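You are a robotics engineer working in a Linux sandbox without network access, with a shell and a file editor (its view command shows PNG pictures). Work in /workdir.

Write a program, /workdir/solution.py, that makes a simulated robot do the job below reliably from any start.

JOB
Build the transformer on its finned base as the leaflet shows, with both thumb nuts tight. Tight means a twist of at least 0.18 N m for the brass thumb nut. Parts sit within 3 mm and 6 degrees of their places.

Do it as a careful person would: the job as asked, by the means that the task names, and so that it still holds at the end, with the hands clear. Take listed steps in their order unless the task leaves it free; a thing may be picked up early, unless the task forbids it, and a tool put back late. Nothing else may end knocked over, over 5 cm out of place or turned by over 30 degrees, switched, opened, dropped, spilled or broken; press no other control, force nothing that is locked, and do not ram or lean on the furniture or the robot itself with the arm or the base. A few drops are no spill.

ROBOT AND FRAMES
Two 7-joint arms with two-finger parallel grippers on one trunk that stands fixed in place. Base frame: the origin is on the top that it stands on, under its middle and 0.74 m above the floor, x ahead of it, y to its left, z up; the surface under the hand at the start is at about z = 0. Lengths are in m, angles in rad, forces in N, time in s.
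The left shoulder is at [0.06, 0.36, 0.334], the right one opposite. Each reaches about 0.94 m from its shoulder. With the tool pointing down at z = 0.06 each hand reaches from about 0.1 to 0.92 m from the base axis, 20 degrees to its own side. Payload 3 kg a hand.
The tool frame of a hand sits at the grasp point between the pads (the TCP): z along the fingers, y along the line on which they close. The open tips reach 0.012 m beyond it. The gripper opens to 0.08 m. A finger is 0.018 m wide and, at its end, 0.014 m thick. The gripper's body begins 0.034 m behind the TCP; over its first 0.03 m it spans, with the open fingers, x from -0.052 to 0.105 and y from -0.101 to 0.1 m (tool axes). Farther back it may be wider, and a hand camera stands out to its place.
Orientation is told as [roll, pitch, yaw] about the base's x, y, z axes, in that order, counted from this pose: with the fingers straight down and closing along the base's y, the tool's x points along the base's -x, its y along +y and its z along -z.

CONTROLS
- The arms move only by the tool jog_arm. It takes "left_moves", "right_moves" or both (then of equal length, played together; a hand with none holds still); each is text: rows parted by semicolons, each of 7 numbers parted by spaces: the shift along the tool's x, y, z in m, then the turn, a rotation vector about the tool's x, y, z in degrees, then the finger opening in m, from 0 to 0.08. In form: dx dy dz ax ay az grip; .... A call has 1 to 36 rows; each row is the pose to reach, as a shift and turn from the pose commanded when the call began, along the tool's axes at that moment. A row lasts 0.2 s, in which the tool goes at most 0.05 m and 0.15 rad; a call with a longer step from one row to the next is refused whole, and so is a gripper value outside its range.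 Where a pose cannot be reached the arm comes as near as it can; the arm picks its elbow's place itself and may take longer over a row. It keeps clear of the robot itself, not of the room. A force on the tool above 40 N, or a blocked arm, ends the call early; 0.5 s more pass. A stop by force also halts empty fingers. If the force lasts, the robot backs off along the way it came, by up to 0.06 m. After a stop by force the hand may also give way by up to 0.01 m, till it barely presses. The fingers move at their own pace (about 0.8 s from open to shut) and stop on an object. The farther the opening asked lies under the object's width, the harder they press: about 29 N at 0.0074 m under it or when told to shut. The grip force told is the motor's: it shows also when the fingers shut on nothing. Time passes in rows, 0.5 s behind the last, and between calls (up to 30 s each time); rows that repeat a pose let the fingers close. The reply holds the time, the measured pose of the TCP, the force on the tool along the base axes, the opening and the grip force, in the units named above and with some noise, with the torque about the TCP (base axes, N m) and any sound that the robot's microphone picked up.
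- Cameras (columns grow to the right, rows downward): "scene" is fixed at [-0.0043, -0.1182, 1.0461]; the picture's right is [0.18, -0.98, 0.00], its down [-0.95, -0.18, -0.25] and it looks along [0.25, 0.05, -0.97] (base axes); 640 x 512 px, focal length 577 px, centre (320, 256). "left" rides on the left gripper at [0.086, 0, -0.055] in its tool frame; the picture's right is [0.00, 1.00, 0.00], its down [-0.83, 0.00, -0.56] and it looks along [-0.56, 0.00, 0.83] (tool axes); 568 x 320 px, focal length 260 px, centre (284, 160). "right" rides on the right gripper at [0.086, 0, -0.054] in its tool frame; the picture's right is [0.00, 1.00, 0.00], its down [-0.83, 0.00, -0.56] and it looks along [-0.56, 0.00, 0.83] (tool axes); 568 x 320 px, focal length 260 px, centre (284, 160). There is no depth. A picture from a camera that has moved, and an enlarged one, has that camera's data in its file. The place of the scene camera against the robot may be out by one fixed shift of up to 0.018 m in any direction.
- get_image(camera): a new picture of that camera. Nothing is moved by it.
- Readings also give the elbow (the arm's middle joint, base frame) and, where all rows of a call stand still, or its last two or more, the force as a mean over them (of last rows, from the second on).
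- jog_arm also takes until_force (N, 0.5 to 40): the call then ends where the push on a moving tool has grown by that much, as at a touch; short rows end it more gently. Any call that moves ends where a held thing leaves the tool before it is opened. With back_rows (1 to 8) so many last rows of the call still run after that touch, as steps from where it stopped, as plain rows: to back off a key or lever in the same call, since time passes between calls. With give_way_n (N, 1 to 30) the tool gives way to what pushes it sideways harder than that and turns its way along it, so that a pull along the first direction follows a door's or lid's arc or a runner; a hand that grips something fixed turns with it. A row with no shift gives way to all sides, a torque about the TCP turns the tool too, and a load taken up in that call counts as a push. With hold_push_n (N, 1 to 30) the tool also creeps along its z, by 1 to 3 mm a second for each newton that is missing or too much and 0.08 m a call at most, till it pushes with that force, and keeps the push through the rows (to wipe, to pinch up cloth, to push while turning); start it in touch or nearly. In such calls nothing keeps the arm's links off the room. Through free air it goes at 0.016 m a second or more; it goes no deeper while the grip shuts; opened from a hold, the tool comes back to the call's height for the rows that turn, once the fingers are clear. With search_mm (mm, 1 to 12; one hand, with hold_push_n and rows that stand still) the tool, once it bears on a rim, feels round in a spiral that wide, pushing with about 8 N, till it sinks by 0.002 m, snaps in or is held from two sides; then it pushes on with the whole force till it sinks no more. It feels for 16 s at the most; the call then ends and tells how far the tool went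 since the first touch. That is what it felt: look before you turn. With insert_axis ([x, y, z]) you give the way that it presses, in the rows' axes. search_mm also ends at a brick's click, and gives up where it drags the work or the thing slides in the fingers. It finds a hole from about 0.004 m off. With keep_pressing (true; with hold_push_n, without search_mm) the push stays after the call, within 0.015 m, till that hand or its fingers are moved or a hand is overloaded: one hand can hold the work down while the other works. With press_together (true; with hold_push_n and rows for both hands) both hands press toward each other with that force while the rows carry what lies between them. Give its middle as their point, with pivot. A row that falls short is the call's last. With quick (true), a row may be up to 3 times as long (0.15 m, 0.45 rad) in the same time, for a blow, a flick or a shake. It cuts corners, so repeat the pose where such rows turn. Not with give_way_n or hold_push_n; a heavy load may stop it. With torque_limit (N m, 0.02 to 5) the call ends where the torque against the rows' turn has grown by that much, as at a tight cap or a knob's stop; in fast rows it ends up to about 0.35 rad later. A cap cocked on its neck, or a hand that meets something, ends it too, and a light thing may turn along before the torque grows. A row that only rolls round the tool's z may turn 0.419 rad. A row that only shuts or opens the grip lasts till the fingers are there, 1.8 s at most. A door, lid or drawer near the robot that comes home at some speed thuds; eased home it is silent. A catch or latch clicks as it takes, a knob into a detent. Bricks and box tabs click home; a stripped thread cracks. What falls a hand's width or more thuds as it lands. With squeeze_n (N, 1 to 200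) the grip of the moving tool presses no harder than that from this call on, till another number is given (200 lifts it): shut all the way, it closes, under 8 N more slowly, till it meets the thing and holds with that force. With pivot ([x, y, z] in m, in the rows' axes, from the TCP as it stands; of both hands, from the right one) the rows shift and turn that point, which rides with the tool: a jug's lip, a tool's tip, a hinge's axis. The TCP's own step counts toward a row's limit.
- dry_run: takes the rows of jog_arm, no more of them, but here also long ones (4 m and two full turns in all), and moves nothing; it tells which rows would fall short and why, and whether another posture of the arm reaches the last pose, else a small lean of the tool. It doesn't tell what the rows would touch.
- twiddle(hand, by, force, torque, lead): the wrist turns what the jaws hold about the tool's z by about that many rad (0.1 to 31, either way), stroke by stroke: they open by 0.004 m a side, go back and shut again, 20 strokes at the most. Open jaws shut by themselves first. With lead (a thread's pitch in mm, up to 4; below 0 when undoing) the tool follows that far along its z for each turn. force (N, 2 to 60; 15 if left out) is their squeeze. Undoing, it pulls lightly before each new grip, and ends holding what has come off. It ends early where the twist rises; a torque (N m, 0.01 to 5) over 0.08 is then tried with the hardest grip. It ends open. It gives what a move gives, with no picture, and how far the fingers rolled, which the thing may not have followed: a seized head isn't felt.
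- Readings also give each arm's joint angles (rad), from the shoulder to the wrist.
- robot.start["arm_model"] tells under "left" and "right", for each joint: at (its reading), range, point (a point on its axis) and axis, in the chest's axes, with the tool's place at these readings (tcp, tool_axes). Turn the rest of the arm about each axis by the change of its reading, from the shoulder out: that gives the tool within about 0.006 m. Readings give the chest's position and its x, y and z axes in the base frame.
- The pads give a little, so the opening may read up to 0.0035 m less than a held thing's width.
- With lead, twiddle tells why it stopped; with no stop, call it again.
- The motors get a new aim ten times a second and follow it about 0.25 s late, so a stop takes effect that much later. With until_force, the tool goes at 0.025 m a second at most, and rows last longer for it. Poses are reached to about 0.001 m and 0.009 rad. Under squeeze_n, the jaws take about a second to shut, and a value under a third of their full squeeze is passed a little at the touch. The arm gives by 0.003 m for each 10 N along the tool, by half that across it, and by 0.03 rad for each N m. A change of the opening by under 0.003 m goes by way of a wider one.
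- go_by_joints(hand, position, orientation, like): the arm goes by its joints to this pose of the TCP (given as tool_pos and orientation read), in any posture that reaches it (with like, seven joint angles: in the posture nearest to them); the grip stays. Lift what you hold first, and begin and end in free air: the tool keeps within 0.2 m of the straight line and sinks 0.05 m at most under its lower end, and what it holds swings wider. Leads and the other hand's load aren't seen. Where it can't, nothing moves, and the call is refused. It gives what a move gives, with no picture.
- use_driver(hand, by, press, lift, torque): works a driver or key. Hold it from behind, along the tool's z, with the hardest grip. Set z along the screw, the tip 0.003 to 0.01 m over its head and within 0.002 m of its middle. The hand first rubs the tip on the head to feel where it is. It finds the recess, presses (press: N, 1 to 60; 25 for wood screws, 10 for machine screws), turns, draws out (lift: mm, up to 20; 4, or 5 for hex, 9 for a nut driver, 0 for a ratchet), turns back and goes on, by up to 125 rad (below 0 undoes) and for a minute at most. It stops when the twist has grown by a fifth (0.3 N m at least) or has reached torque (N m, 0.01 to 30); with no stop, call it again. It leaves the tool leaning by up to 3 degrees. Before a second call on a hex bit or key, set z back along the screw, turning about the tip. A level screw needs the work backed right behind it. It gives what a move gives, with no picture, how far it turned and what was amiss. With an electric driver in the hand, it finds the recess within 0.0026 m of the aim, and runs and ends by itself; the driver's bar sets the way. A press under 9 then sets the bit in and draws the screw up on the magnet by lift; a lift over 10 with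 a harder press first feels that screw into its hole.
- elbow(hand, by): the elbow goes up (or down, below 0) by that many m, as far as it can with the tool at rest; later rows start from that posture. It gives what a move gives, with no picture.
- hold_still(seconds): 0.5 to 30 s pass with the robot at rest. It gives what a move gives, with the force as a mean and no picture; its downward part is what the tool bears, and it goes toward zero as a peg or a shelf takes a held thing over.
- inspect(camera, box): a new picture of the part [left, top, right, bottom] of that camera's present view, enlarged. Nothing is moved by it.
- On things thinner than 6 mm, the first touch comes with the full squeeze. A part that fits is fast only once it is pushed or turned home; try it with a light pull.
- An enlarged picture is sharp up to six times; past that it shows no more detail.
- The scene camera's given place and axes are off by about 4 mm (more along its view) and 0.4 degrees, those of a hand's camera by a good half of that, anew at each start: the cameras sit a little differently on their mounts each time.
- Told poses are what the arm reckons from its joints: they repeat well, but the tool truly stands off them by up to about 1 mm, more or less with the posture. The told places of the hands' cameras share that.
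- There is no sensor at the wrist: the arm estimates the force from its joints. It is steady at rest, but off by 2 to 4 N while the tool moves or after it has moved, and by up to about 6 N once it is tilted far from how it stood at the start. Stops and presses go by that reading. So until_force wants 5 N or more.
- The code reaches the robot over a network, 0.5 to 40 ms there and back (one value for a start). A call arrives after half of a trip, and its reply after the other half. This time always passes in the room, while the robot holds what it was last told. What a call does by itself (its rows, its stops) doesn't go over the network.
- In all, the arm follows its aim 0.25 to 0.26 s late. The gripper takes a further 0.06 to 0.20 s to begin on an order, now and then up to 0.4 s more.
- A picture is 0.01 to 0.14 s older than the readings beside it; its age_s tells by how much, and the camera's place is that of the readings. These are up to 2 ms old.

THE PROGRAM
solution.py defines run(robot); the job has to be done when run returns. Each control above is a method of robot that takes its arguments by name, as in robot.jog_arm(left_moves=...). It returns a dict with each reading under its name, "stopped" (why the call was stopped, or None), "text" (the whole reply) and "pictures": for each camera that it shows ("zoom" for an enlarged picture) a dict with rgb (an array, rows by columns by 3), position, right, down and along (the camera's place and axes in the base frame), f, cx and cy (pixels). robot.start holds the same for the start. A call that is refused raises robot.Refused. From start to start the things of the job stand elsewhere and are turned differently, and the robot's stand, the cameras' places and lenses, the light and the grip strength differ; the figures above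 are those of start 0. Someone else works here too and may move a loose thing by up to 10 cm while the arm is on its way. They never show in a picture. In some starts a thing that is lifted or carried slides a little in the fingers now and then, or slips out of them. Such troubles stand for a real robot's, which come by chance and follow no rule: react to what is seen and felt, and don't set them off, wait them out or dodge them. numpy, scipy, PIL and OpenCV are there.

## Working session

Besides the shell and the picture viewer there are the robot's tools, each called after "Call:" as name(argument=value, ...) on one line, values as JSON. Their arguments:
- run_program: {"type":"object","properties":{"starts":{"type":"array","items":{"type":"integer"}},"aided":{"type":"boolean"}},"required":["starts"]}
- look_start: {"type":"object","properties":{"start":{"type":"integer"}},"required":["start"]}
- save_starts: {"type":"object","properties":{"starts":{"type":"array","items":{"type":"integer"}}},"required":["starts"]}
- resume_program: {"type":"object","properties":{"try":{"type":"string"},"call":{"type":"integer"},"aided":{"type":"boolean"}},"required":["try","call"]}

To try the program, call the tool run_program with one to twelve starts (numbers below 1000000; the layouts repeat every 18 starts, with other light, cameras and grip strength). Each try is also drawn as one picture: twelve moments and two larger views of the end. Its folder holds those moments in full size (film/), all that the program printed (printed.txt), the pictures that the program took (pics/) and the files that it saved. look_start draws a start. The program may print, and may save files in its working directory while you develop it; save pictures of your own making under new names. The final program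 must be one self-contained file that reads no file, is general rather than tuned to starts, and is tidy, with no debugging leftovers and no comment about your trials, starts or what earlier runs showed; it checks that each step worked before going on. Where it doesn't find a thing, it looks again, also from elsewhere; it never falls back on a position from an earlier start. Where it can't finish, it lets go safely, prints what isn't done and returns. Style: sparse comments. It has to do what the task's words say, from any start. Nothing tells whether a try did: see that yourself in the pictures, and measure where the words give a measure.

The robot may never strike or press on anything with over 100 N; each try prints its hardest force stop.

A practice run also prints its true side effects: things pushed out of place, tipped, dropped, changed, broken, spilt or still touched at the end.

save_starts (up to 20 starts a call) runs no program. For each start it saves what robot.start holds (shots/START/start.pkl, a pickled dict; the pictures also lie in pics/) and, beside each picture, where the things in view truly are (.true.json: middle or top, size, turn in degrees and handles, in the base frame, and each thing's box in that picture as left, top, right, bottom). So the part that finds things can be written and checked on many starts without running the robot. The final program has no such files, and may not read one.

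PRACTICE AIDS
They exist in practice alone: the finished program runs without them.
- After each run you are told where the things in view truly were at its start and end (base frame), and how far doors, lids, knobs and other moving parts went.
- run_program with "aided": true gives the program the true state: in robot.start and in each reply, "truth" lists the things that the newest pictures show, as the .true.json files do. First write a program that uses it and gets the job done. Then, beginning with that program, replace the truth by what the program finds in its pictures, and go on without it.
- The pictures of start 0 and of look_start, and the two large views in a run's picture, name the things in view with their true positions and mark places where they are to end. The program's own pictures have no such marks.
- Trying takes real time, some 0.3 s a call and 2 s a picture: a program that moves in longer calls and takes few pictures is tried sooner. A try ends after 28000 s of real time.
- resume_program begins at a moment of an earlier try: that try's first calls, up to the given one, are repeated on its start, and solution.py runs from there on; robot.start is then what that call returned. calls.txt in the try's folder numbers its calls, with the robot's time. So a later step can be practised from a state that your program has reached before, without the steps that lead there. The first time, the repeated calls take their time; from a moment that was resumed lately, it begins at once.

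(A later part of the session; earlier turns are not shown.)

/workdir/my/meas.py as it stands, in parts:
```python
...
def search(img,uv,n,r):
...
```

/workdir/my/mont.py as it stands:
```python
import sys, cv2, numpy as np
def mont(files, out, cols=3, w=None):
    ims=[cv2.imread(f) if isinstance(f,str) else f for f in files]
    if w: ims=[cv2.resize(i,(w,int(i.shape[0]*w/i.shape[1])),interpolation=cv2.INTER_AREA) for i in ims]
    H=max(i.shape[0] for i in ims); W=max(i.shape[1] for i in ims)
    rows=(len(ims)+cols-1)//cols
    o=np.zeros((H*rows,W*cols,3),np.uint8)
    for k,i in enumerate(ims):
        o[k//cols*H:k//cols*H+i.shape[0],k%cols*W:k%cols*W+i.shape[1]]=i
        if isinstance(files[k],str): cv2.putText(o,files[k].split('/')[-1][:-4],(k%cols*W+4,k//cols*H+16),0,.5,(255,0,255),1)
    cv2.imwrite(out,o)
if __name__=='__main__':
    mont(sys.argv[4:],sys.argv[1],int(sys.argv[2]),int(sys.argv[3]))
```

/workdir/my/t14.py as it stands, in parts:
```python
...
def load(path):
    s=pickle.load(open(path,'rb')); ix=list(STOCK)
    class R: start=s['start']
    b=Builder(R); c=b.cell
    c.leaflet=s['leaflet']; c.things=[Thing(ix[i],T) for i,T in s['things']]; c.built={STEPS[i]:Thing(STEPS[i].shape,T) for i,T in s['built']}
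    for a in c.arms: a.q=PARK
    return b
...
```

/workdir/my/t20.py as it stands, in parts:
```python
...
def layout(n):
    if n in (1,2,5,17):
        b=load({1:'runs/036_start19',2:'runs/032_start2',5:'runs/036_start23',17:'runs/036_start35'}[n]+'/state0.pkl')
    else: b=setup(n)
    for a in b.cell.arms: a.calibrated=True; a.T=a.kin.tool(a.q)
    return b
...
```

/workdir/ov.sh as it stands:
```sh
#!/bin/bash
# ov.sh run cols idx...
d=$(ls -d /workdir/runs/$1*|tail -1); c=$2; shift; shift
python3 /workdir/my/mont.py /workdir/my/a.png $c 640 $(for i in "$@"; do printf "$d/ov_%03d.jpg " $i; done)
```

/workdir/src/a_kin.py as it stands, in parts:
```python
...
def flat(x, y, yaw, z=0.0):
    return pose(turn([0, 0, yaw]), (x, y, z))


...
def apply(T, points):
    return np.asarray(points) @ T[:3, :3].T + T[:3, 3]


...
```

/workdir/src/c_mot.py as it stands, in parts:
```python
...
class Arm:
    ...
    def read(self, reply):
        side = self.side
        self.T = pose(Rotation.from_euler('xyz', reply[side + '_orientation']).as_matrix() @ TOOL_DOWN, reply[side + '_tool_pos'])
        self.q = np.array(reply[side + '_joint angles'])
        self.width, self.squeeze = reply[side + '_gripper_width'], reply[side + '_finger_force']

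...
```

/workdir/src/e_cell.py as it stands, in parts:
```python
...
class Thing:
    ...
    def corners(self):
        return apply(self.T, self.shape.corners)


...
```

Call:
run_program(starts=[49,100,101,102,103,104,105,106,107,108,109,110])

```text
start 49: the program ran to its end; ended at 697 s after 583 calls; force stops 0; side effects: none; picture: runs/045_start49/film.png
truly, at the start (base frame, m): transformer base middle [0.269, 0.035, 0.055], turned -121.0 degrees; ferrite core middle [0.185, 0.174, 0.016], turned 130.0 degrees; wound coil middle [0.325, 0.291, 0.009], turned -141.0 degrees; wound coil middle [0.309, 0.388, 0.014], turned -39.0 degrees; ferrite core middle [0.406, -0.179, 0.016], turned -65.0 degrees; clamp bar middle [0.133, -0.238, 0.005], turned -155.0 degrees; brass thumb nut middle [0.178, -0.102, 0.008], turned -78.0 degrees; brass thumb nut middle [0.385, -0.029, 0.008], turned -81.0 degrees; leaflet middle [0.561, 0.153, 0.133], turned -84.0 degrees
truly, at the end (base frame, m): transformer base middle [0.271, 0.035, 0.055], turned -131.0 degrees; ferrite core middle [0.271, 0.035, 0.042], turned 49.0 degrees; wound coil middle [0.272, 0.035, 0.044], turned -131.0 degrees; wound coil middle [0.272, 0.035, 0.066], turned -131.0 degrees; ferrite core middle [0.272, 0.035, 0.075], turned -130.0 degrees; clamp bar middle [0.272, 0.034, 0.096], turned 49.0 degrees; brass thumb nut middle [0.24, -0.001, 0.109], turned 34.0 degrees; brass thumb nut middle [0.302, 0.07, 0.109], turned 62.0 degrees
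first nut: the left arm was stopped: stopped in row 8 (left hand): the held thing left the tool; the commanded pose is now the measured one
The transformer is built and both nuts are tight.

start 100: the program ran to its end; ended at 996 s after 742 calls; force stops 0; side effects: none; picture: runs/045_start100/film.png
truly, at the start (base frame, m): transformer base middle [0.27, -0.027, 0.055], turned -43.0 degrees; ferrite core middle [0.081, 0.011, 0.016], turned -78.0 degrees; wound coil middle [0.315, 0.108, 0.009], turned 67.0 degrees; wound coil middle [0.24, 0.322, 0.014], turned -81.0 degrees; ferrite core middle [0.215, -0.171, 0.016], turned -83.0 degrees; clamp bar middle [0.328, -0.4, 0.005], turned 3.0 degrees; brass thumb nut middle [0.428, -0.38, 0.008], turned 173.0 degrees; brass thumb nut middle [0.174, -0.276, 0.008], turned 10.0 degrees; leaflet middle [0.512, 0.077, 0.133], turned -98.0 degrees
truly, at the end (base frame, m): transformer base middle [0.266, -0.029, 0.055], turned -53.0 degrees; ferrite core middle [0.266, -0.029, 0.075], turned -53.0 degrees; wound coil middle [0.266, -0.03, 0.044], turned -52.0 degrees; wound coil middle [0.266, -0.029, 0.066], turned -53.0 degrees; ferrite core middle [0.266, -0.03, 0.042], turned 127.0 degrees; clamp bar middle [0.267, -0.029, 0.096], turned 127.0 degrees; brass thumb nut middle [0.294, -0.067, 0.109], turned -119.0 degrees; brass thumb nut middle [0.238, 0.008, 0.109], turned 153.0 degrees
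upper core: the core is not where it was
upper core: the core is not where it was
upper core: the core is not where it was
second nut: the nut is not where it was
The transformer is built and both nuts are tight.

start 101: the program ran to its end; ended at 643 s after 523 calls; force stops 0; side effects: none; picture: runs/045_start101/film.png
truly, at the start (base frame, m): transformer base middle [0.31, 0.02, 0.055], turned 159.0 degrees; ferrite core middle [0.37, 0.136, 0.016], turned -51.0 degrees; wound coil middle [0.283, 0.203, 0.009], turned 89.0 degrees; wound coil middle [0.175, 0.086, 0.014], turned -25.0 degrees; ferrite core middle [0.314, -0.122, 0.016], turned -112.0 degrees; clamp bar middle [0.08, -0.154, 0.005], turned -107.0 degrees; brass thumb nut middle [0.245, -0.246, 0.008], turned 131.0 degrees; brass thumb nut middle [0.329, -0.219, 0.008], turned 22.0 degrees; leaflet middle [0.528, 0.132, 0.133], turned -92.0 degrees
truly, at the end (base frame, m): transformer base middle [0.309, 0.022, 0.055], turned 152.0 degrees; ferrite core middle [0.309, 0.022, 0.042], turned 152.0 degrees; wound coil middle [0.31, 0.022, 0.044], turned -27.0 degrees; wound coil middle [0.31, 0.022, 0.066], turned 152.0 degrees; ferrite core middle [0.31, 0.022, 0.075], turned 151.0 degrees; clamp bar middle [0.309, 0.021, 0.096], turned 152.0 degrees; brass thumb nut middle [0.351, 0.0, 0.109], turned -159.0 degrees; brass thumb nut middle [0.268, 0.044, 0.109], turned -61.0 degrees
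The transformer is built and both nuts are tight.

start 102: the program ran to its end; ended at 670 s after 513 calls; force stops 0; side effects: none; picture: runs/045_start102/film.png
truly, at the start (base frame, m): transformer base middle [0.358, 0.022, 0.055], turned 97.0 degrees; ferrite core middle [0.252, -0.048, 0.016], turned -97.0 degrees; wound coil middle [0.299, 0.179, 0.009], turned -58.0 degrees; wound coil middle [0.244, 0.315, 0.014], turned -139.0 degrees; ferrite core middle [0.315, -0.182, 0.016], turned -116.0 degrees; clamp bar middle [0.303, -0.262, 0.005], turned -3.0 degrees; brass thumb nut middle [0.509, -0.195, 0.008], turned -13.0 degrees; brass thumb nut middle [0.356, -0.105, 0.008], turned -29.0 degrees; leaflet middle [0.568, 0.071, 0.133], turned -87.0 degrees
truly, at the end (base frame, m): transformer base middle [0.359, 0.026, 0.055], turned 89.0 degrees; ferrite core middle [0.359, 0.026, 0.042], turned 89.0 degrees; wound coil middle [0.359, 0.027, 0.044], turned 89.0 degrees; wound coil middle [0.358, 0.026, 0.066], turned 89.0 degrees; ferrite core middle [0.358, 0.026, 0.075], turned 88.0 degrees; clamp bar middle [0.358, 0.026, 0.096], turned -91.0 degrees; brass thumb nut middle [0.36, 0.073, 0.109], turned 166.0 degrees; brass thumb nut middle [0.358, -0.021, 0.109], turned -47.0 degrees
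The transformer is built and both nuts are tight.

start 103: the program ran to its end; ended at 634 s after 510 calls; force stops 0; side effects: none; picture: runs/045_start103/film.png
truly, at the start (base frame, m): transformer base middle [0.269, 0.035, 0.055], turned -121.0 degrees; ferrite core middle [0.185, 0.174, 0.016], turned 130.0 degrees; wound coil middle [0.325, 0.291, 0.009], turned -141.0 degrees; wound coil middle [0.309, 0.388, 0.014], turned -39.0 degrees; ferrite core middle [0.406, -0.179, 0.016], turned -65.0 degrees; clamp bar middle [0.133, -0.238, 0.005], turned -155.0 degrees; brass thumb nut middle [0.178, -0.102, 0.008], turned -78.0 degrees; brass thumb nut middle [0.385, -0.029, 0.008], turned -81.0 degrees; leaflet middle [0.561, 0.153, 0.133], turned -84.0 degrees
truly, at the end (base frame, m): transformer base middle [0.28, 0.041, 0.055], turned -132.0 degrees; ferrite core middle [0.281, 0.041, 0.042], turned -132.0 degrees; wound coil middle [0.281, 0.041, 0.044], turned -132.0 degrees; wound coil middle [0.281, 0.041, 0.066], turned -131.0 degrees; ferrite core middle [0.28, 0.041, 0.075], turned -132.0 degrees; clamp bar middle [0.281, 0.04, 0.096], turned 48.0 degrees; brass thumb nut middle [0.312, 0.076, 0.109], turned 95.0 degrees; brass thumb nut middle [0.249, 0.006, 0.109], turned -96.0 degrees
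The transformer is built and both nuts are tight.

start 104: the program ran to its end; ended at 698 s after 543 calls; force stops 0; side effects: none; picture: runs/045_start104/film.png
truly, at the start (base frame, m): transformer base middle [0.234, -0.138, 0.055], turned 11.0 degrees; ferrite core middle [0.401, 0.334, 0.016], turned -97.0 degrees; wound coil middle [0.385, 0.192, 0.009], turned 169.0 degrees; wound coil middle [0.294, 0.238, 0.014], turned -39.0 degrees; ferrite core middle [0.379, -0.066, 0.016], turned -103.0 degrees; clamp bar middle [0.244, 0.111, 0.005], turned 72.0 degrees; brass thumb nut middle [0.369, 0.045, 0.008], turned -1.0 degrees; brass thumb nut middle [0.293, -0.047, 0.008], turned -169.0 degrees; leaflet middle [0.569, -0.007, 0.133], turned -94.0 degrees
truly, at the end (base frame, m): transformer base middle [0.229, -0.132, 0.055], turned 1.0 degrees; ferrite core middle [0.229, -0.132, 0.042], turned -179.0 degrees; wound coil middle [0.23, -0.133, 0.044], turned 1.0 degrees; wound coil middle [0.229, -0.132, 0.066], turned -178.0 degrees; ferrite core middle [0.23, -0.132, 0.075], turned -178.0 degrees; clamp bar middle [0.23, -0.133, 0.096], turned 1.0 degrees; brass thumb nut middle [0.276, -0.132, 0.109], turned 19.0 degrees; brass thumb nut middle [0.182, -0.133, 0.109], turned 94.0 degrees
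The transformer is built and both nuts are tight.

start 105: the program ran to its end; ended at 690 s after 583 calls; force stops 0; side effects: none; picture: runs/045_start105/film.png
truly, at the start (base frame, m): transformer base middle [0.24, -0.013, 0.055], turned -91.0 degrees; ferrite core middle [0.116, 0.129, 0.016], turned -100.0 degrees; wound coil middle [0.22, 0.263, 0.009], turned 139.0 degrees; wound coil middle [0.511, 0.241, 0.014], turned 30.0 degrees; ferrite core middle [0.393, -0.208, 0.016], turned -108.0 degrees; clamp bar middle [0.292, -0.177, 0.005], turned 119.0 degrees; brass thumb nut middle [0.415, -0.049, 0.008], turned 51.0 degrees; brass thumb nut middle [0.181, -0.249, 0.008], turned -90.0 degrees; leaflet middle [0.59, -0.04, 0.133], turned -85.0 degrees
truly, at the end (base frame, m): transformer base middle [0.238, -0.008, 0.055], turned -96.0 degrees; ferrite core middle [0.237, -0.008, 0.042], turned -96.0 degrees; wound coil middle [0.237, -0.007, 0.044], turned 84.0 degrees; wound coil middle [0.238, -0.008, 0.066], turned 84.0 degrees; ferrite core middle [0.237, -0.008, 0.075], turned -96.0 degrees; clamp bar middle [0.238, -0.008, 0.096], turned 84.0 degrees; brass thumb nut middle [0.243, 0.039, 0.109], turned -158.0 degrees; brass thumb nut middle [0.232, -0.055, 0.109], turned 22.0 degrees
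The transformer is built and both nuts are tight.

start 106: the program ran to its end; ended at 711 s after 637 calls; force stops 0; side effects: none; picture: runs/045_start106/film.png
truly, at the start (base frame, m): transformer base middle [0.283, 0.102, 0.055], turned -123.0 degrees; ferrite core middle [0.342, 0.244, 0.016], turned -111.0 degrees; wound coil middle [0.153, 0.148, 0.009], turned -56.0 degrees; wound coil middle [0.348, 0.383, 0.014], turned 44.0 degrees; ferrite core middle [0.332, -0.138, 0.016], turned -68.0 degrees; clamp bar middle [0.206, -0.216, 0.005], turned 115.0 degrees; brass thumb nut middle [0.473, -0.197, 0.008], turned -16.0 degrees; brass thumb nut middle [0.218, -0.078, 0.008], turned -49.0 degrees; leaflet middle [0.595, 0.081, 0.133], turned -95.0 degrees
truly, at the end (base frame, m): transformer base middle [0.284, 0.105, 0.055], turned -126.0 degrees; ferrite core middle [0.283, 0.105, 0.042], turned -126.0 degrees; wound coil middle [0.283, 0.106, 0.044], turned -126.0 degrees; wound coil middle [0.283, 0.105, 0.066], turned 54.0 degrees; ferrite core middle [0.283, 0.106, 0.075], turned -126.0 degrees; clamp bar middle [0.284, 0.105, 0.096], turned -126.0 degrees; brass thumb nut middle [0.311, 0.143, 0.109], turned 67.0 degrees; brass thumb nut middle [0.256, 0.068, 0.109], turned 97.0 degrees
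clamp bar: the clamp bar is not where it was
The transformer is built and both nuts are tight.

start 107: the program ran to its end; ended at 784 s after 600 calls; force stops 0; side effects: none; picture: runs/045_start107/film.png
truly, at the start (base frame, m): 
truly, at the end (base frame, m): transformer base middle [0.265, 0.06, 0.055], turned 11.0 degrees; ferrite core middle [0.265, 0.061, 0.042], turned -169.0 degrees; wound coil middle [0.265, 0.06, 0.044], turned 11.0 degrees; wound coil middle [0.265, 0.06, 0.066], turned 11.0 degrees; ferrite core middle [0.266, 0.06, 0.075], turned -169.0 degrees; clamp bar middle [0.265, 0.06, 0.096], turned 11.0 degrees; brass thumb nut middle [0.219, 0.052, 0.109], turned -96.0 degrees; brass thumb nut middle [0.311, 0.069, 0.109], turned 3.0 degrees
yellow coil: the right arm was stopped: stopped (right hand): the held thing left the tool; the commanded pose is now the measured one
first nut: the left arm was stopped: stopped in row 8 (left hand): the held thing left the tool; the commanded pose is now the measured one
The transformer is built and both nuts are tight.

start 108: the program ran to its end; ended at 903 s after 706 calls; force stops 0; side effects: none; picture: runs/045_start108/film.png
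truly, at the start (base frame, m): transformer base middle [0.261, -0.126, 0.055], turned 179.0 degrees; ferrite core middle [0.247, 0.163, 0.016], turned 107.0 degrees; wound coil middle [0.262, 0.293, 0.009], turned -40.0 degrees; wound coil middle [0.245, -0.03, 0.014], turned -80.0 degrees; ferrite core middle [0.315, -0.271, 0.016], turned -103.0 degrees; brass thumb nut middle [0.324, -0.415, 0.008], turned 144.0 degrees; brass thumb nut middle [0.104, -0.094, 0.008], turned 56.0 degrees; leaflet middle [0.515, -0.03, 0.133], turned -86.0 degrees
truly, at the end (base frame, m): transformer base middle [0.245, -0.119, 0.055], turned 166.0 degrees; ferrite core middle [0.245, -0.12, 0.042], turned 165.0 degrees; wound coil middle [0.244, -0.12, 0.044], turned 166.0 degrees; wound coil middle [0.245, -0.12, 0.066], turned 166.0 degrees; ferrite core middle [0.245, -0.119, 0.075], turned 166.0 degrees; clamp bar middle [0.245, -0.12, 0.096], turned -14.0 degrees; brass thumb nut middle [0.199, -0.107, 0.109], turned 30.0 degrees; brass thumb nut middle [0.29, -0.131, 0.109], turned 101.0 degrees
yellow coil: the left arm was stopped: stopped in row 6 (left hand): the held thing left the tool; the commanded pose is now the measured one
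yellow coil: the left arm was stopped: stopped (left hand): the held thing left the tool; the commanded pose is now the measured one
yellow coil: the left arm was stopped: stopped (left hand): the held thing left the tool; the commanded pose is now the measured one
upper core: the left arm was stopped: stopped in row 8 (left hand): the held thing left the tool; the commanded pose is now the measured one
The transformer is built and both nuts are tight.

start 109: the program ran to its end; ended at 606 s after 513 calls; force stops 0; side effects: none; picture: runs/045_start109/film.png
truly, at the start (base frame, m): 
truly, at the end (base frame, m): transformer base middle [0.162, -0.115, 0.055], turned -71.0 degrees; ferrite core middle [0.162, -0.115, 0.042], turned 109.0 degrees; wound coil middle [0.163, -0.115, 0.044], turned 109.0 degrees; wound coil middle [0.162, -0.115, 0.066], turned 109.0 degrees; ferrite core middle [0.163, -0.115, 0.075], turned 109.0 degrees; clamp bar middle [0.162, -0.115, 0.096], turned -71.0 degrees; brass thumb nut middle [0.178, -0.159, 0.109], turned 174.0 degrees; brass thumb nut middle [0.147, -0.07, 0.109], turned -90.0 degrees
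The transformer is built and both nuts are tight.

start 110: the program ran to its end; ended at 727 s after 650 calls; force stops 0; side effects: none; picture: runs/045_start110/film.png
truly, at the start (base frame, m): 
truly, at the end (base frame, m): transformer base middle [0.365, 0.177, 0.055], turned 78.0 degrees; ferrite core middle [0.365, 0.177, 0.042], turned 78.0 degrees; wound coil middle [0.365, 0.177, 0.044], turned -102.0 degrees; wound coil middle [0.365, 0.177, 0.066], turned 79.0 degrees; ferrite core middle [0.366, 0.176, 0.075], turned -101.0 degrees; clamp bar middle [0.366, 0.177, 0.096], turned 78.0 degrees; brass thumb nut middle [0.355, 0.131, 0.109], turned -22.0 degrees; brass thumb nut middle [0.375, 0.223, 0.109], turned -177.0 degrees
lower core: the core is not where it was
The transformer is built and both nuts are tight.
```

```bash
cd /workdir; grep -n "plan\|!!\|recognise.*core\|refit core\|drag" runs/045_start100/dev.txt | awk -F: '$1>140' | head -60 | cut -c1-260; ls shots | head -30; ls shots/3
```

```text
160:[179 263s] >> plan blue coil
161:[179 263s] << plan ('right', '[279.5 200.7 0.0|-0.0 -0.0 98.6]', 'tool', '[279.5 200.7 23.0|-0.0 -0.0 98.6]', 0.14, 3.51, 'least', 0.4, None, None) cpu 0.1
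192:[209 296s]   recognise#80 core [87. 10. 30.] [80.7 11.4 -0.9|0.1 0.0 101.9]
193:[209 296s] >> plan upper core
194:[209 296s] << plan ('right', '[80.7 11.4 0.0|-0.0 -0.0 101.9]', 'tool', '[89.0 18.2 50.3|0.0 45.8 30.0]', 0.14, 1.39, 'least', 0.15, array([0.03, 0.07, 0.  ]), None) cpu 7.5
196:[214 312s]   recognise#81 core [81. 11. 16.] [80.6 11.6 0.1|0.1 0.1 102.0]
197:[214 312s]   fit#82 refit core share 0.86 n 266 d [0.2 0.1 0.0|0.1 0.1 0.1] 
199:[216 314s]   fit#83 refit core share 1.00 n 107 d [0.1 -0.4 0.7|-0.1 0.1 -0.0] 
202:[218 317s] >> drag 
203:[219 319s] right jog_arm drag<g {'until_force': 5} p [89.7 19.  47.2] err [0.3 0.7 5.3|0.0 0.0 0.0] w 0.0 ff 19.1 F [-1.7 -1.9  2.3] q [0.64 0.54 0.6  2.37 0.27 0.96 0.52] stopped in row 7 (right hand): the force on the tool changed by as much as was asked
204:[220 320s] right jog_arm drag<g  p [90.2 18.7 47.2] err [0.5 -0.3 2.0|0.0 0.0 0.0] w 0.0 ff 18.7 F [-1.5 -1.5  9.5] q [0.64 0.54 0.6  2.37 0.27 0.96 0.52]  
205:[221 324s] right jog_arm drag<g {'until_force': 18} p [120.2  92.6  42.8] err [-0.1 -0.3 -2.4|-0.1 -0.0 0.1] w 0.0 ff 18.6 F [-1.1 -2.1  2.6] q [0.71 0.69 0.54 2.09 0.2  1.09 0.59]  
206:[222 326s] right jog_arm drag<g  p [120.   92.4  55.3] err [-0.2 -0.2 0.5|0.1 0.0 -0.1] w 0.0 ff 18.8 F [-2.  -2.2  1.3] q [0.7  0.66 0.56 2.09 0.21 1.1  0.59]  
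207:[223 327s] right jog_arm drag<g  p [151.5 110.6  90. ] err [0.3 0.3 -0.0|0.1 -0.1 -0.0] w 60.0 ff 0.1 F [-1.5 -0.3  0.4] q [0.68 0.63 0.55 2.   0.2  1.23 0.59]  
208:[224 327s]   recognise#84 core [111.  85.  16.] None
209:[224 327s]   fit#85 refit core share 0.03 n 217 d [-0.4 2.6 0.0|-0.0 0.0 -6.6] 
210:[226 327s]   recognise#86 core [86. 16. 30.] [80.9 11.1 0.8|0.1 0.2 106.5]
211:[226 327s] !! drag the core is not where it was
215:[229 331s] >> plan upper core
216:[229 331s] << plan ('right', '[80.9 11.2 0.0|0.0 0.0 106.5]', 'tool', '[79.3 38.8 50.4|0.0 31.5 60.0]', 0.14, 1.12, 'least', 0.15, array([0.09, 0.09, 0.  ]), None) cpu 7.4
218:[232 341s]   recognise#87 core [81. 11. 16.] [80.5 11.4 1.0|0.1 0.1 106.1]
219:[232 341s]   fit#88 refit core share 0.78 n 197 d [0.3 0.3 1.0|0.1 0.1 -0.4] 
221:[234 343s]   fit#89 refit core share 0.89 n 37 d [-0.6 -0.4 0.7|-0.0 -0.0 0.2] 
224:[236 346s] >> drag 
225:[237 348s] right jog_arm drag<g {'until_force': 5} p [79.9 39.3 47.3] err [0.2 0.4 5.8|0.0 0.0 0.0] w 0.0 ff 20.5 F [-0.3  0.3  0.9] q [ 0.44  0.7   0.93  2.33 -0.44  0.98  0.71] stopped in row 5 (right hand): the force on the tool changed by as much as wa
226:[238 349s] right jog_arm drag<g  p [79.9 39.4 47.2] err [0.0 0.1 1.9|-0.1 -0.1 0.1] w 0.0 ff 21.3 F [-0.2 -1.9  8.5] q [ 0.44  0.7   0.93  2.33 -0.44  0.98  0.71]  
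227:[239 355s] right jog_arm drag<g {'until_force': 18} p [172.  130.5  44. ] err [0.2 -0.7 -1.3|0.4 0.0 -0.0] w 0.0 ff 21.2 F [-0.5 -1.3  1.5] q [ 0.55  0.85  0.8   1.92 -0.46  1.19  0.58]  
228:[240 356s] right jog_arm drag<g  p [172.3 130.2  55.8] err [0.3 -0.3 -0.2|0.1 -0.1 -0.0] w 0.0 ff 20.5 F [-0.5 -0.6  1.5] q [ 0.53  0.83  0.82  1.93 -0.45  1.21  0.57]  
229:[241 358s] right jog_arm drag<g  p [185.1 152.6  98.7] err [-0.4 0.1 0.2|-0.2 0.0 0.1] w 60.0 ff 0.0 F [-1.4 -1.4  0.1] q [ 0.53  0.81  0.86  1.83 -0.42  1.33  0.55]  
230:[242 358s]   recognise#90 core [173. 102.  16.] None
231:[242 358s]   fit#91 refit core share 0.02 n 157 d [-1.2 3.8 0.0|-0.0 0.0 -0.3] 
232:[243 358s] !! drag the core is not where it was
236:[250 364s]   recognise#92 core [91.  9. 30.] [84.5 16.3 -1.1|0.1 0.0 114.2]
237:[250 364s] >> plan upper core
238:[250 364s] << plan ('right', '[84.5 16.3 0.0|0.0 0.0 114.2]', 'tool', '[101.6 -6.0 50.4|-0.0 31.5 -0.0]', 0.14, 1.02, 'least', 0.15, array([0.03, 0.07, 0.  ]), None) cpu 7.1
240:[254 377s]   recognise#93 core [85. 16. 16.] [83.8 16.5 1.0|0.1 -0.1 114.1]
241:[254 377s]   fit#94 refit core share 0.79 n 212 d [0.4 0.6 0.9|0.1 -0.0 -0.1] 
243:[256 380s]   fit#95 refit core share 0.99 n 84 d [0.2 -0.1 0.5|0.0 0.1 0.1] 
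246:[258 382s] >> drag 
247:[259 384s] right jog_arm drag<g {'until_force': 5} p [101.5  -5.5  47.6] err [0.1 0.0 5.9|0.0 0.0 0.0] w 0.0 ff 21.0 F [-0.9 -0.9  1.3] q [0.68 0.3  0.61 2.68 0.79 0.51 0.53] stopped in row 5 (right hand): the force on the tool changed by as much as was as
248:[260 385s] right jog_arm drag<g  p [101.6  -5.5  47.3] err [0.1 0.0 1.7|-0.1 -0.0 0.1] w 0.0 ff 21.5 F [-2.5 -2.6  8.6] q [0.68 0.3  0.61 2.68 0.79 0.51 0.53]  
249:[261 389s] right jog_arm drag<g {'until_force': 18} p [131.7  67.7  43.6] err [-0.4 -0.7 -2.0|-0.1 -0.0 0.1] w 0.0 ff 21.3 F [-2.3 -1.3  0.5] q [0.76 0.43 0.5  2.45 0.6  0.58 0.68]  
250:[262 390s] right jog_arm drag<g  p [132.1  67.9  56. ] err [0.4 0.2 0.4|0.1 -0.1 -0.1] w 0.0 ff 21.1 F [-2.   0.  -0.3] q [0.75 0.4  0.5  2.46 0.6  0.61 0.69]  
251:[263 392s] right jog_arm drag<g  p [158.2  68.3  98.4] err [0.1 0.7 -0.3|-0.0 0.3 -0.0] w 60.4 ff 0.1 F [-0.9 -1.7  0.9] q [0.7  0.28 0.49 2.44 0.58 0.74 0.7 ]  
252:[264 392s]   recognise#96 core [114.  90.  16.] None
253:[264 392s]   fit#97 refit core share 0.03 n 158 d [0.0 2.0 0.0|0.0 0.0 -0.4] 
254:[266 392s]   recognise#98 core [83. 43. 30.] [80.6 41.1 0.2|0.1 0.0 121.9]
255:[266 392s] !! drag the core is not where it was
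259:[269 396s] >> plan upper core
260:[269 396s] << plan ('right', '[80.6 41.1 0.0|0.0 0.0 121.9]', 'tool', '[84.9 43.8 26.8|-0.0 60.2 31.9]', 0.14, 0.68, 'least', 0.4, None, ('[266.2 191.4 13.5|-87.1 0.0 -58.1]', 'tool', '[288.8 205.5 19.8|-0.0 -27.0 -148.1]')) cpu 2.7
262:[273 402s]   recognise#99 core [81. 41. 16.] [80.7 40.7 0.9|0.0 0.1 121.8]
263:[273 402s]   fit#100 refit core share 0.90 n 267 d [-0.4 0.1 0.9|0.0 0.1 -0.2] 
265:[275 404s]   fit#101 refit core share 0.97 n 255 d [-0.1 -0.4 0.7|0.1 0.3 0.1] 
278:[289 426s]   recognise#104 core [280. 200.  14.] [265.6 191.5 13.0|89.9 0.0 122.1]
279:[289 426s]   fit#105 refit core share 0.87 n 267 d [-0.4 0.5 -0.4|0.1 -0.1 -0.0] 
280:[289 426s] >> plan upper core
281:[289 426s] << plan ('right', '[265.6 191.5 13.5|-90.0 -0.0 -57.9]', 'tool', '[279.4 200.2 17.0|-0.0 -14.3 32.1]', 0.14, 1.37, 'least', 0.4, None, ('[324.7 253.0 35.2|-159.9 0.0 122.1]', 'tool', '[317.2 248.3 21.1|0.0 55.6 -147.9]')) cpu 2.2
283:[293 435s]   recognise#106 core [279. 200.  14.] None
284:[293 435s]   fit#107 refit core share 0.87 n 223 d [-0.6 0.4 -0.4|-0.1 0.0 -0.0] 
286:[295 437s]   fit#108 refit core share 0.71 n 207 d [-0.1 0.1 -0.7|0.0 0.1 0.0] 
0
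1
10
11
12
13
14
15
16
17
2
3
4
5
6
7
8
9
pics
start.pkl
```

```bash
cd /workdir; grep -n "plan (\|!!\|recognise.*yellow\|>> \(lay\|insert\|pick\|find\|retake\)\|check_load yellow" runs/045_start108/dev.txt | head -70 | cut -c1-250
```

```text
3:[8 7s]   recognise#2 yellow coil [263. 291.  17.] [262.6 290.4 0.3|0.0 0.0 140.2]
14:[23 19s] << plan ('right', '[247.8 160.6 0.0|-0.0 -0.0 106.8]', 'tool', '[247.8 160.6 22.5|-0.0 0.0 106.8]', 0.14, 2.19, 'least', 0.4, None, ('[440.0 300.0 0.0|-0.0 -0.0 151.8]', 'tool', '[440.0 300.0 22.5|-0.0 0.0 151.8]')) cpu 0.8
22:[35 39s] << plan ('right', '[247.8 160.6 0.0|-0.0 -0.0 106.8]', 'tool', '[248.3 158.7 32.0|-0.0 -12.0 106.8]', 0.14, 3.33, 'least', 0.4, None, None) cpu 0.1
30:[45 55s] >> pick 
34:[48 58s] >> insert right lower core
54:[62 73s] << plan ('right', '[262.6 290.4 0.0|-0.0 -0.0 140.2]', 'tool', '[262.6 290.4 14.5|-0.0 0.0 140.2]', 0.14, 2.0, 'least', 0.4, None, ('[440.0 300.0 0.0|-0.0 -0.0 140.2]', 'tool', '[440.0 300.0 14.5|-0.0 0.0 140.2]')) cpu 0.8
56:[69 86s]   recognise#27 yellow coil [263. 290.   9.] [261.4 292.6 1.1|-0.0 -0.1 140.2]
62:[73 90s] >> pick 
65:[76 94s]   fit#30 check_load yellow coil share 0.96 n 192 d [-0.5 0.3 1.4|-0.5 0.0 0.1] 
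66:[76 94s] >> lay_down 
67:[78 96s]   fit#31 check_load yellow coil share 0.99 n 192 d [0.0 0.0 -0.0|-0.0 -0.0 -0.0] 
72:[83 103s]   recognise#32 yellow coil [440. 300.   9.] [441.1 299.9 0.9|0.0 -0.0 139.8]
75:[83 103s] << plan ('left', '[441.1 299.9 0.0|0.0 -0.0 139.8]', 'tool', '[451.4 291.2 14.5|0.0 -0.0 139.8]', 0.1, 3.14, 'least', 0.4, None, None) cpu 0.1
83:[107 147s] << plan ('left', '[441.1 299.9 0.0|0.0 -0.0 139.8]', 'tool', '[451.4 291.2 14.5|0.0 -0.0 139.8]', 0.1, 3.39, 'least', 0.4, None, None) cpu 0.1
85:[113 157s]   recognise#38 yellow coil [441. 300.   9.] [442.6 299.2 1.4|-0.0 0.0 139.6]
92:[117 162s] >> pick 
96:[119 167s] !! pick the left arm was stopped: stopped in row 6 (left hand): the held thing left the tool; the commanded pose is now the measured one
100:[123 169s]   recognise#42 yellow coil [499. 344.  17.] [498.7 348.0 1.7|-0.0 0.0 14.0]
102:[123 169s] << plan ('left', '[498.7 348.0 0.0|-0.0 0.0 14.0]', 'tool', '[485.6 344.7 14.5|-0.0 0.0 14.0]', 0.14, 3.51, 'least', 0.4, None, None) cpu 0.0
104:[127 175s]   recognise#43 yellow coil [499. 348.   9.] [497.3 348.6 1.8|-0.0 -0.0 13.9]
110:[131 180s] >> pick 
113:[134 184s]   fit#46 check_load yellow coil share 0.64 n 157 d [-0.5 -0.3 2.0|0.2 -1.9 -0.4] 
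114:[134 184s]   fit#47 check_load yellow coil share 0.27 n 200 d [-1.2 0.9 1.2|0.3 0.4 -0.1] 
115:[134 184s]   fit#48 check_load yellow coil share 0.55 n 190 d [1.6 0.6 0.7|0.3 -1.8 -0.1] 
116:[134 184s]   fit#49 check_load yellow coil share 0.59 n 153 d [1.7 -0.6 0.6|0.0 -3.5 -0.2] 
117:[134 184s]   fit#50 check_load yellow coil share 0.20 n 196 d [-0.5 -0.1 -0.8|0.4 2.4 -0.2] 
118:[134 184s]   fit#51 check_load yellow coil share 0.32 n 193 d [-0.1 -0.4 -0.9|0.3 1.2 -0.1] 
119:[134 184s]   fit#52 check_load yellow coil share 0.49 n 182 d [2.9 0.2 -2.2|0.3 -6.4 -0.2] 
120:[134 184s] >> insert left yellow coil
123:[137 192s] !! insert the left arm was stopped: stopped (left hand): the held thing left the tool; the commanded pose is now the measured one
126:[140 193s]   recognise#53 yellow coil [418. 241.  17.] [419.1 241.6 1.8|0.0 -0.0 7.7]
128:[140 193s] << plan ('left', '[419.1 241.6 0.0|-0.0 0.0 7.7]', 'tool', '[419.1 241.6 14.5|-0.0 0.0 -82.3]', 0.14, 1.96, 'least', 0.4, None, ('[440.0 300.0 0.0|-0.0 0.0 52.7]', 'tool', '[440.0 300.0 14.5|-0.0 0.0 -37.3]')) cpu 0.8
130:[144 198s]   recognise#54 yellow coil [419. 242.   9.] [419.4 242.4 1.6|0.0 -0.0 7.7]
136:[148 203s] >> pick 
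139:[151 207s]   fit#57 check_load yellow coil share 0.76 n 195 d [-0.2 1.4 1.6|-1.0 -0.3 -0.3] 
140:[151 207s] >> lay_down 
141:[153 208s]   fit#58 check_load yellow coil share 0.96 n 194 d [-0.0 -0.8 -0.1|0.9 0.0 -0.0] 
146:[158 216s]   recognise#59 yellow coil [440. 300.   9.] [441.0 300.8 1.8|-0.0 -0.0 53.0]
149:[158 216s] << plan ('left', '[441.0 300.8 0.0|0.0 0.0 53.0]', 'tool', '[432.8 290.1 14.5|0.0 0.0 53.0]', 0.14, 3.51, 'least', 0.4, None, None) cpu 0.1
151:[161 219s]   recognise#61 yellow coil [441. 301.   9.] [441.0 299.9 1.9|-0.0 0.0 53.0]
157:[165 224s] >> pick 
160:[168 228s]   fit#64 check_load yellow coil share 0.67 n 158 d [-0.8 -0.4 2.0|-0.6 -2.1 -0.1] 
161:[168 228s]   fit#65 check_load yellow coil share 0.23 n 200 d [0.0 1.1 0.2|-0.3 -0.2 0.2] 
162:[168 228s]   fit#66 check_load yellow coil share 0.53 n 188 d [2.0 0.6 0.3|-0.2 -2.2 0.4] 
163:[168 228s]   fit#67 check_load yellow coil share 0.62 n 157 d [-0.9 -0.1 -1.1|-0.7 4.0 -0.1] 
164:[168 228s]   fit#68 check_load yellow coil share 0.21 n 195 d [1.2 -0.1 0.6|-0.3 -2.9 0.2] 
165:[168 228s]   fit#69 check_load yellow coil share 0.27 n 193 d [0.2 -0.1 -1.0|-0.3 2.7 0.1] 
166:[168 228s]   fit#70 check_load yellow coil share 0.43 n 179 d [1.3 0.2 -0.9|-0.3 -5.6 0.2] 
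167:[168 228s] >> insert left yellow coil
170:[170 232s] !! insert the left arm was stopped: stopped (left hand): the held thing left the tool; the commanded pose is now the measured one
173:[173 233s]   recognise#71 yellow coil [441. 299.  17.] [441.4 299.1 1.6|0.1 0.0 18.4]
175:[173 233s] << plan ('left', '[441.4 299.0 0.0|0.0 0.0 18.4]', 'tool', '[428.6 294.8 14.5|0.0 0.0 18.4]', 0.14, 3.51, 'least', 0.4, None, None) cpu 0.1
177:[176 235s]   recognise#72 yellow coil [441. 299.   9.] [440.9 299.2 1.8|0.0 0.0 18.5]
183:[180 240s] >> pick 
186:[183 244s]   fit#75 check_load yellow coil share 0.69 n 156 d [-0.6 -0.3 2.0|-0.6 -2.2 -0.1] 
187:[183 244s]   fit#76 check_load yellow coil share 0.31 n 200 d [-0.9 0.9 1.2|-0.2 1.4 0.2] 
188:[183 244s]   fit#77 check_load yellow coil share 0.54 n 193 d [1.7 0.7 0.5|-0.2 -2.1 0.4] 
189:[183 244s]   fit#78 check_load yellow coil share 0.65 n 158 d [-0.9 -0.1 -1.1|-0.5 4.2 0.0] 
190:[183 244s]   fit#79 check_load yellow coil share 0.25 n 197 d [-0.0 0.3 -2.1|-0.2 3.4 0.1] 
191:[183 244s]   fit#80 check_load yellow coil share 0.33 n 196 d [0.6 0.3 -1.3|-0.3 1.0 0.1] 
192:[183 244s]   fit#81 check_load yellow coil share 0.42 n 180 d [1.9 0.3 -1.5|-0.2 -6.1 0.2] 
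193:[183 244s] >> insert left yellow coil
195:[188 248s]   fit#83 check_load yellow coil share 0.67 n 156 d [-0.2 -0.0 0.1|-0.1 0.1 -0.1] 
196:[188 248s]   fit#84 check_load yellow coil share 0.21 n 201 d [-1.5 1.1 -0.4|0.1 2.6 0.1] 
197:[188 248s]   fit#85 check_load yellow coil share 0.47 n 198 d [2.0 1.0 -1.4|0.2 0.2 0.2] 
198:[188 248s]   fit#86 check_load yellow coil share 0.56 n 160 d [-1.2 -0.7 1.6|-0.0 1.0 0.1] 
199:[188 248s]   fit#87 check_load yellow coil share 0.40 n 216 d [-1.8 -0.6 2.4|-0.0 -3.6 0.1] 
200:[188 248s]   fit#88 check_load yellow coil share 0.28 n 192 d [-0.0 -0.1 -0.7|0.1 2.4 -0.0] 
201:[188 248s]   fit#89 check_load yellow coil share 0.45 n 184 d [2.3 0.8 -3.5|-0.0 -3.9 -0.1] 
204:[190 251s]   fit#91 check_load yellow coil share 0.70 n 136 d [0.4 0.1 -0.2|0.1 -0.1 0.1] 
```

```bash
cd /workdir; python3 - <<'EOF'
import glob,re
for f in sorted(glob.glob('runs/0[34]*/dev.txt')):
    L=open(f).read().split('\n'); t0=None; name=''
    for i,l in enumerate(L):
        m=re.match(r'\[(\d+) (\d+)s\]',l)
        if not m: continue
        if '>> plan' in l: name=l.split('plan')[1]
        if 'set_grip<grab' in l: t0=int(m.group(2)); p0=re.search(r' p (\[.*?\])',l).group(1)
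        if '!!' in l and ('left the tool' in l or 'not seen in the grip' in l) and t0 is not None:
            pp=[re.search(r' p (\[.*?\])',x).group(1) for x in L[max(0,i-12):i] if ' p [' in x]
            print(f.split('/')[1],name,l.split('!!')[1][:12],int(m.group(2))-t0,'s',p0,'->',pp[-1:] , re.findall(r'row \d+',l)); t0=None
EOF
./ov.sh 045_start108 2 30 46 64 91
```

```text
032_start9  first nut  pick the le 3 s [368.9 -56.2  15.1] -> ['[367.8 -55.5 155.1]'] ['row 8']
036_start24  blue coil  pick the ri 3 s [361.5 348.9  23.8] -> ['[361.1 348.7 164. ]'] ['row 8']
036_start25  lower core  pick the ri 2 s [303.4 -34.   32.4] -> ['[282.5 -36.1 130.9]'] ['row 7']
036_start30  blue coil  pick the ri 2 s [244.2 315.4  17.9] -> ['[265.3 290.  154.1]'] ['row 8']
036_start30  upper core  pick the co 2 s [ 315.4 -182.2   33.2] -> ['[ 315.3 -181.9  173. ]'] []
036_start30  upper core  pick the co 2 s [ 376.8 -214.2   23.7] -> ['[ 405.8 -163.8  150.4]'] []
038_start53  yellow coil  lay_down th 7 s [425.6 440.2  14.8] -> ['[438.6 385.3 149.2]'] []
038_start53  yellow coil  pick the le 2 s [501.7 402.   14.3] -> ['[502.  401.5 154.5]'] ['row 8']
041_start61  yellow coil  pick the ri 3 s [290.9 242.3  14.5] -> ['[291.2 242.7 154.5]'] ['row 9']
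041_start61  yellow coil  pick the ri 3 s [343.3 273.7  42.5] -> ['[342.8 274.  181.9]'] ['row 8']
041_start61  yellow coil  pick the le 2 s [425.3 283.1  32.9] -> ['[438.6 334.8 117.5]'] ['row 7']
041_start61  blue coil  pick the ri 2 s [ 12.1 107.1  16.6] -> ['[ 24.7 127.1  72. ]'] ['row 4']
044_start40  yellow coil  pick the le 3 s [208.4  39.8  14.3] -> ['[208.   40.4 154.6]'] ['row 8']
044_start40  blue coil  pick the ri 2 s [310.3 280.2  17.3] -> ['[310.8 280.1 133.6]'] ['row 8']
044_start40  blue coil  lay_down th 5 s [310.9 278.6  17.3] -> ['[360.7  99.2 156.6]'] []
044_start42  second nut  insert the  6 s [ 379.  -262.1   15.2] -> ['[ 432.8 -122.1  181.4]'] []
044_start42  second nut  pick the ri 2 s [ 421.6 -207.2   16.5] -> ['[ 421.8 -238.5  143.8]'] ['row 8']
044_start49  first nut  pick the nu 2 s [ 177.7 -102.2   15.6] -> ['[ 177.4 -101.1  155.6]'] []
044_start49  second nut  pick the le 2 s [176.  -79.2  16.9] -> ['[ 176.6 -120.3  107.6]'] ['row 6']
045_start107  yellow coil  lay_down th 6 s [177.8 192.2  14.3] -> ['[239.2 264.3 151.4]'] []
045_start107  first nut  pick the le 2 s [ 212.1 -110.6   15.7] -> ['[ 211.8 -111.2  136.7]'] ['row 8']
045_start108  yellow coil  pick the le 3 s [454.  290.5  14.3] -> ['[452.8 291.  114.5]'] ['row 6']
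045_start108  yellow coil  insert the  10 s [483.9 345.8  15. ] -> ['[439.8 179.7 214.9]'] []
045_start108  yellow coil  insert the  6 s [433.1 288.9  15. ] -> ['[456.7 272.  228. ]'] []
045_start108  upper core  pick the le 2 s [ 315.  -271.7   33.6] -> ['[ 315.1 -271.4  171.5]'] ['row 8']
045_start49  first nut  pick the le 2 s [ 178.2 -101.3   14.8] -> ['[ 178.5 -102.4  141.7]'] ['row 8']
```

View /workdir/my/a.png

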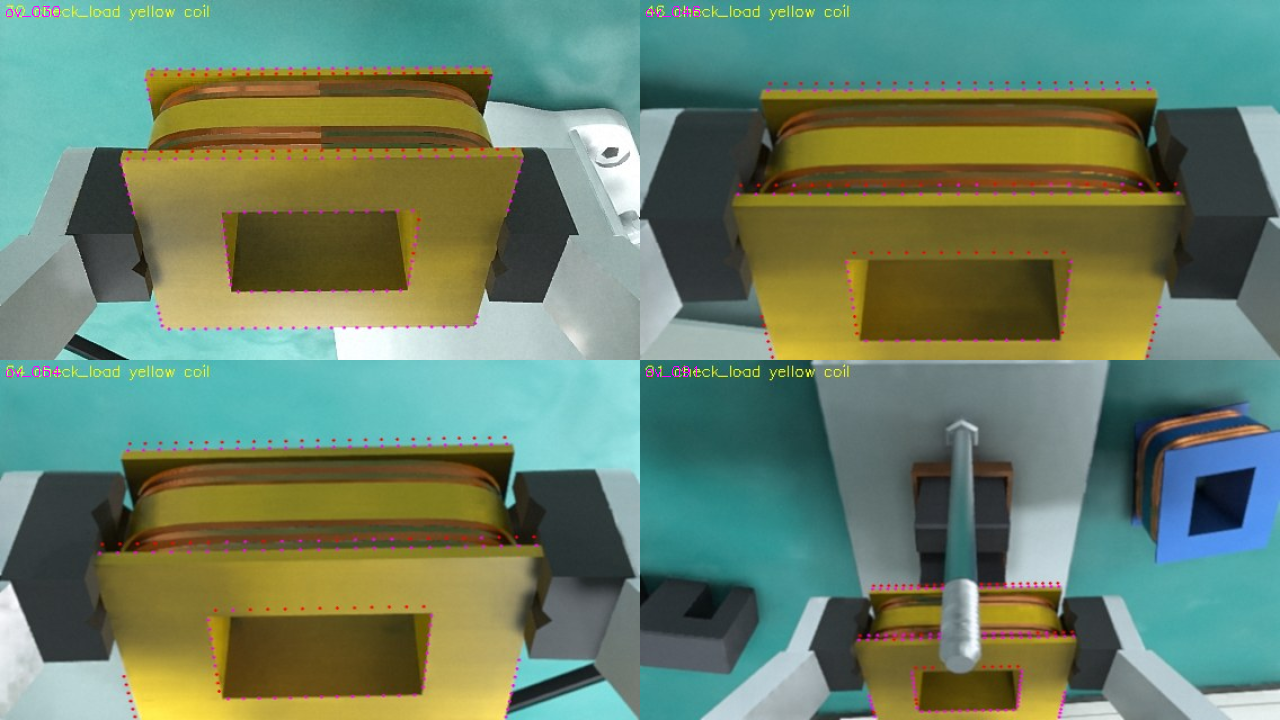

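```bash
cd /workdir; cat my/t20.py; python3 - <<'EOF'
import json,glob
for s in range(18):
    seen={}
    for f in glob.glob(f'/workdir/shots/{s}/pics/*.true.json'):
        d=json.load(open(f))
        if s==0 and not seen: print(str(d)[:600])
        break
EOF
```

```text
exec(open('my/t14.py').read().split("if __name__")[0])
import glob
t5=open('my/t5.py').read(); exec(t5[t5.index('def setup'):t5.index('def chain')])
def layout(n):
    if n in (1,2,5,17):
        b=load({1:'runs/036_start19',2:'runs/032_start2',5:'runs/036_start23',17:'runs/036_start35'}[n]+'/state0.pkl')
    else: b=setup(n)
    for a in b.cell.arms: a.calibrated=True; a.T=a.kin.tool(a.q)
    return b
def goto(arm,poses):
    q=arm.posture(poses)
    if q is None: raise Trouble('beyond')
    o=arm.other; pq=o.parking(poses[-1])
    if np.abs(o.q-pq).max()>.15: o.route(pq); o.q=pq
    n=len(arm.route(q)); arm.q=q; return n
def chain(b,step,routes=False):
    s=''
    for _ in range(5):
        g=b.planner.plan(step); p=b.planner
        s+=g.arm.side[0]+'%.1f'%g.merit+('' if p.least_ease>.3 else '!%.2f'%p.least_ease)
        if routes: s+='/%d'%goto(g.arm,g.path())
        if g.slide is not None:
            s+='(drag %s by %s)'%(show(g.thing.T@g.G@pose(TOOL_DOWN)),g.slide[:2].round(2)); g.thing.T=shift(*g.slide)@g.thing.T; continue
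        pl=g.place
        if pl is None:
            seat,e=p.best_seat(g.arm,step,inv(step.grasp)); s+='' if e>.5 else '~%.2f'%e
            if routes:
                b.cell.things.remove(g.thing); g.arm.load=g.thing; g.arm.in_hand=inv(g.G)
                try: s+='/%d'%goto(g.arm,p.seat_path(step,seat,inv(step.grasp)))
                finally: g.arm.load=None; b.cell.things.append(g.thing)
            return g.thing,s
        s+='(%s -> %s)'%(show(g.thing.T@g.G@pose(TOOL_DOWN)),show(pl.thing.T@g.G@pose(TOOL_DOWN))) if step is not STEPS[0] and step is not STEPS[3] or abs((g.thing.T@g.G)[2,2])>.9 else '(turn)'
        g.thing.T=pl.rest
    raise Trouble('loop '+s)
def whole(b,routes=False):
    c=b.cell; out=[]; t=time.time()
    for step in STEPS:
        try:
            if not c.known(step.shape): out.append('-'); continue
            th,s=chain(b,step,routes)
            c.things.remove(th); c.built[step]=Thing(step.shape,step.seat); out.append(s)
        except Trouble as e: out.append('FAIL(%s: %s)'%(step.name,e))
    return ' | '.join(out)+' %.0fs'%(time.time()-t)
def one(i): return '%d: '%i+whole(layout(i),True)
if __name__=='__main__':
    from multiprocessing import Pool
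    with Pool(2) as p:
        for o in p.imap(one,[int(a) for a in sys.argv[1:]] or range(18)): print(o,flush=True)
{'time_s': 0.0, 'things': [{'name': 'transformer base', 'centre': [0.261, -0.126, 0.055], 'size': [0.14, 0.09, 0.109], 'yaw': 179.0, 'tilt': 0, 'foot_top_z': [0.0, 0.109], 'box': [310, 212, 373, 296]}, {'name': 'ferrite core', 'centre': [0.247, 0.163, 0.016], 'size': [0.065, 0.027, 0.032], 'yaw': 107.0, 'tilt': 0, 'foot_top_z': [0.0, 0.033], 'box': [168, 222, 207, 244]}, {'name': 'wound coil', 'centre': [0.262, 0.293, 0.009], 'size': [0.043, 0.052, 0.017], 'yaw': -40.0, 'tilt': 0, 'foot_top_z': [0.0, 0.017], 'box': [105, 196, 142, 233]}, {'name': 'wound coil', 'centre': [0.245, -0.03, 0.014], 
```

```bash
cd /workdir; cat my/t14.py | head -30; python3 - <<'EOF'
t5=open('/workdir/my/t5.py').read(); print(t5[t5.index('def setup'):t5.index('def chain')])
EOF
cat > my/t33.py <<'EOF'
exec(open('my/t20.py').read().split("if __name__")[0])
import matplotlib; matplotlib.use('Agg')
import matplotlib.pyplot as plt
fig,ax=plt.subplots(3,6,figsize=(24,15))
for n in range(18):
    b=layout(n); c=b.cell; a=ax.flat[n]
    for t in c.things:
        p=t.corners[:,:2]; h=cv2.convexHull(p.astype(np.float32))[:,0]
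        a.fill(-h[:,1],h[:,0],color={'any':'silver','grey':'k','brass':'orange'}.get(t.shape.colour,t.shape.colour))
    p=apply(c.leaflet,[(0,-.21,0),(0,.21,0),(.193,.21,0),(.193,-.21,0)]); a.fill(-p[:,1],p[:,0],color='wheat')
    for arm in c.arms: a.plot(-arm.kin.shoulder[1],arm.kin.shoulder[0],'o',ms=20)
    a.plot(0,0,'ks'); a.set_xlim(-.6,.6); a.set_ylim(-.15,.75); a.set_aspect('equal'); a.set_title(n); a.grid()
plt.tight_layout(); plt.savefig('my/a.png',dpi=65)
EOF
OMP_NUM_THREADS=1 python3 my/t33.py
```

```text
import pickle,sys,json,time,os
exec(''.join(open('src/'+f).read() for f in sorted(os.listdir('src'))))
np.set_printoptions(precision=3,suppress=True,linewidth=220)
def show(T): return '[%.0f %.0f %.0f|%.0f %.0f %.0f]' % (*T[:3, 3] * 1e3, *np.degrees(Rotation.from_matrix(T[:3, :3]).as_euler('xyz')))
def load(path):
    s=pickle.load(open(path,'rb')); ix=list(STOCK)
    class R: start=s['start']
    b=Builder(R); c=b.cell
    c.leaflet=s['leaflet']; c.things=[Thing(ix[i],T) for i,T in s['things']]; c.built={STEPS[i]:Thing(STEPS[i].shape,T) for i,T in s['built']}
    for a in c.arms: a.q=PARK
    return b
if __name__=='__main__':
    b=load('runs/032_start7/state2.pkl'); c=b.cell
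    for t in c.things: print(t.shape.name,show(t.T))
    g,pl=b.planner.plan(STEPS[2]); arm=g.arm
    poses=[back(g.thing.T@g.G,d) for d in (g.run_up,g.run_up/2,0)]
    q,e=arm.postures(poses,c.obstacles()); print(q,e)
    q=arm.posture(poses); print(q, arm.gaps(q[None],c.obstacles(),arm.carried(),arm.other.bulk()))
    cen,r=arm.kin.balls(q,arm.carried()); print('post',(box_distance(cen[0],POST)-r).round(3)); 
    o=arm.other.bulk(); print('other',(np.linalg.norm(cen[0][:,None]-o[0],axis=2)-r[:,None]-o[1]).min(1).round(3))
    t=time.time()
    try: print(arm.route(q))
    except Trouble as e: print(e)
    print(time.time()-t)
def setup(i):
    class R: start=pickle.load(open(f'shots/{i}/start.pkl','rb'))
    b=Builder(R); c=b.cell
    for t in json.load(open(f'shots/{i}/pics/000_scene.true.json'))['things']:
        T=flat(*t['centre'][:2],np.radians(t['yaw']))
        if t['name']=='leaflet': c.leaflet=T@spin(z=PI/2)@shift(-.0965); continue
        sh={'transformer base':BASE,'ferrite core':CORE,'clamp bar':BAR,'brass thumb nut':NUT}.get(t['name']) or (YELLOW if t['size'][2]<.02 else BLUE)
        c.things.append(Thing(sh,T@sh.rests[1 if t['tilt'] else 0]))
    for a in c.arms: a.q=PARK
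    return b
Traceback (most recent call last):
  File "/workdir/my/t33.py", line 1, in <module>
    exec(open('my/t20.py').read().split("if __name__")[0])
    ~~~~^^^^^^^^^^^^^^^^^^^^^^^^^^^^^^^^^^^^^^^^^^^^^^^^^^
  File "<string>", line 1
    exec(open('my/t14.py').read().split("
                                        ^
SyntaxError: unterminated string literal (detected at line 1)
```

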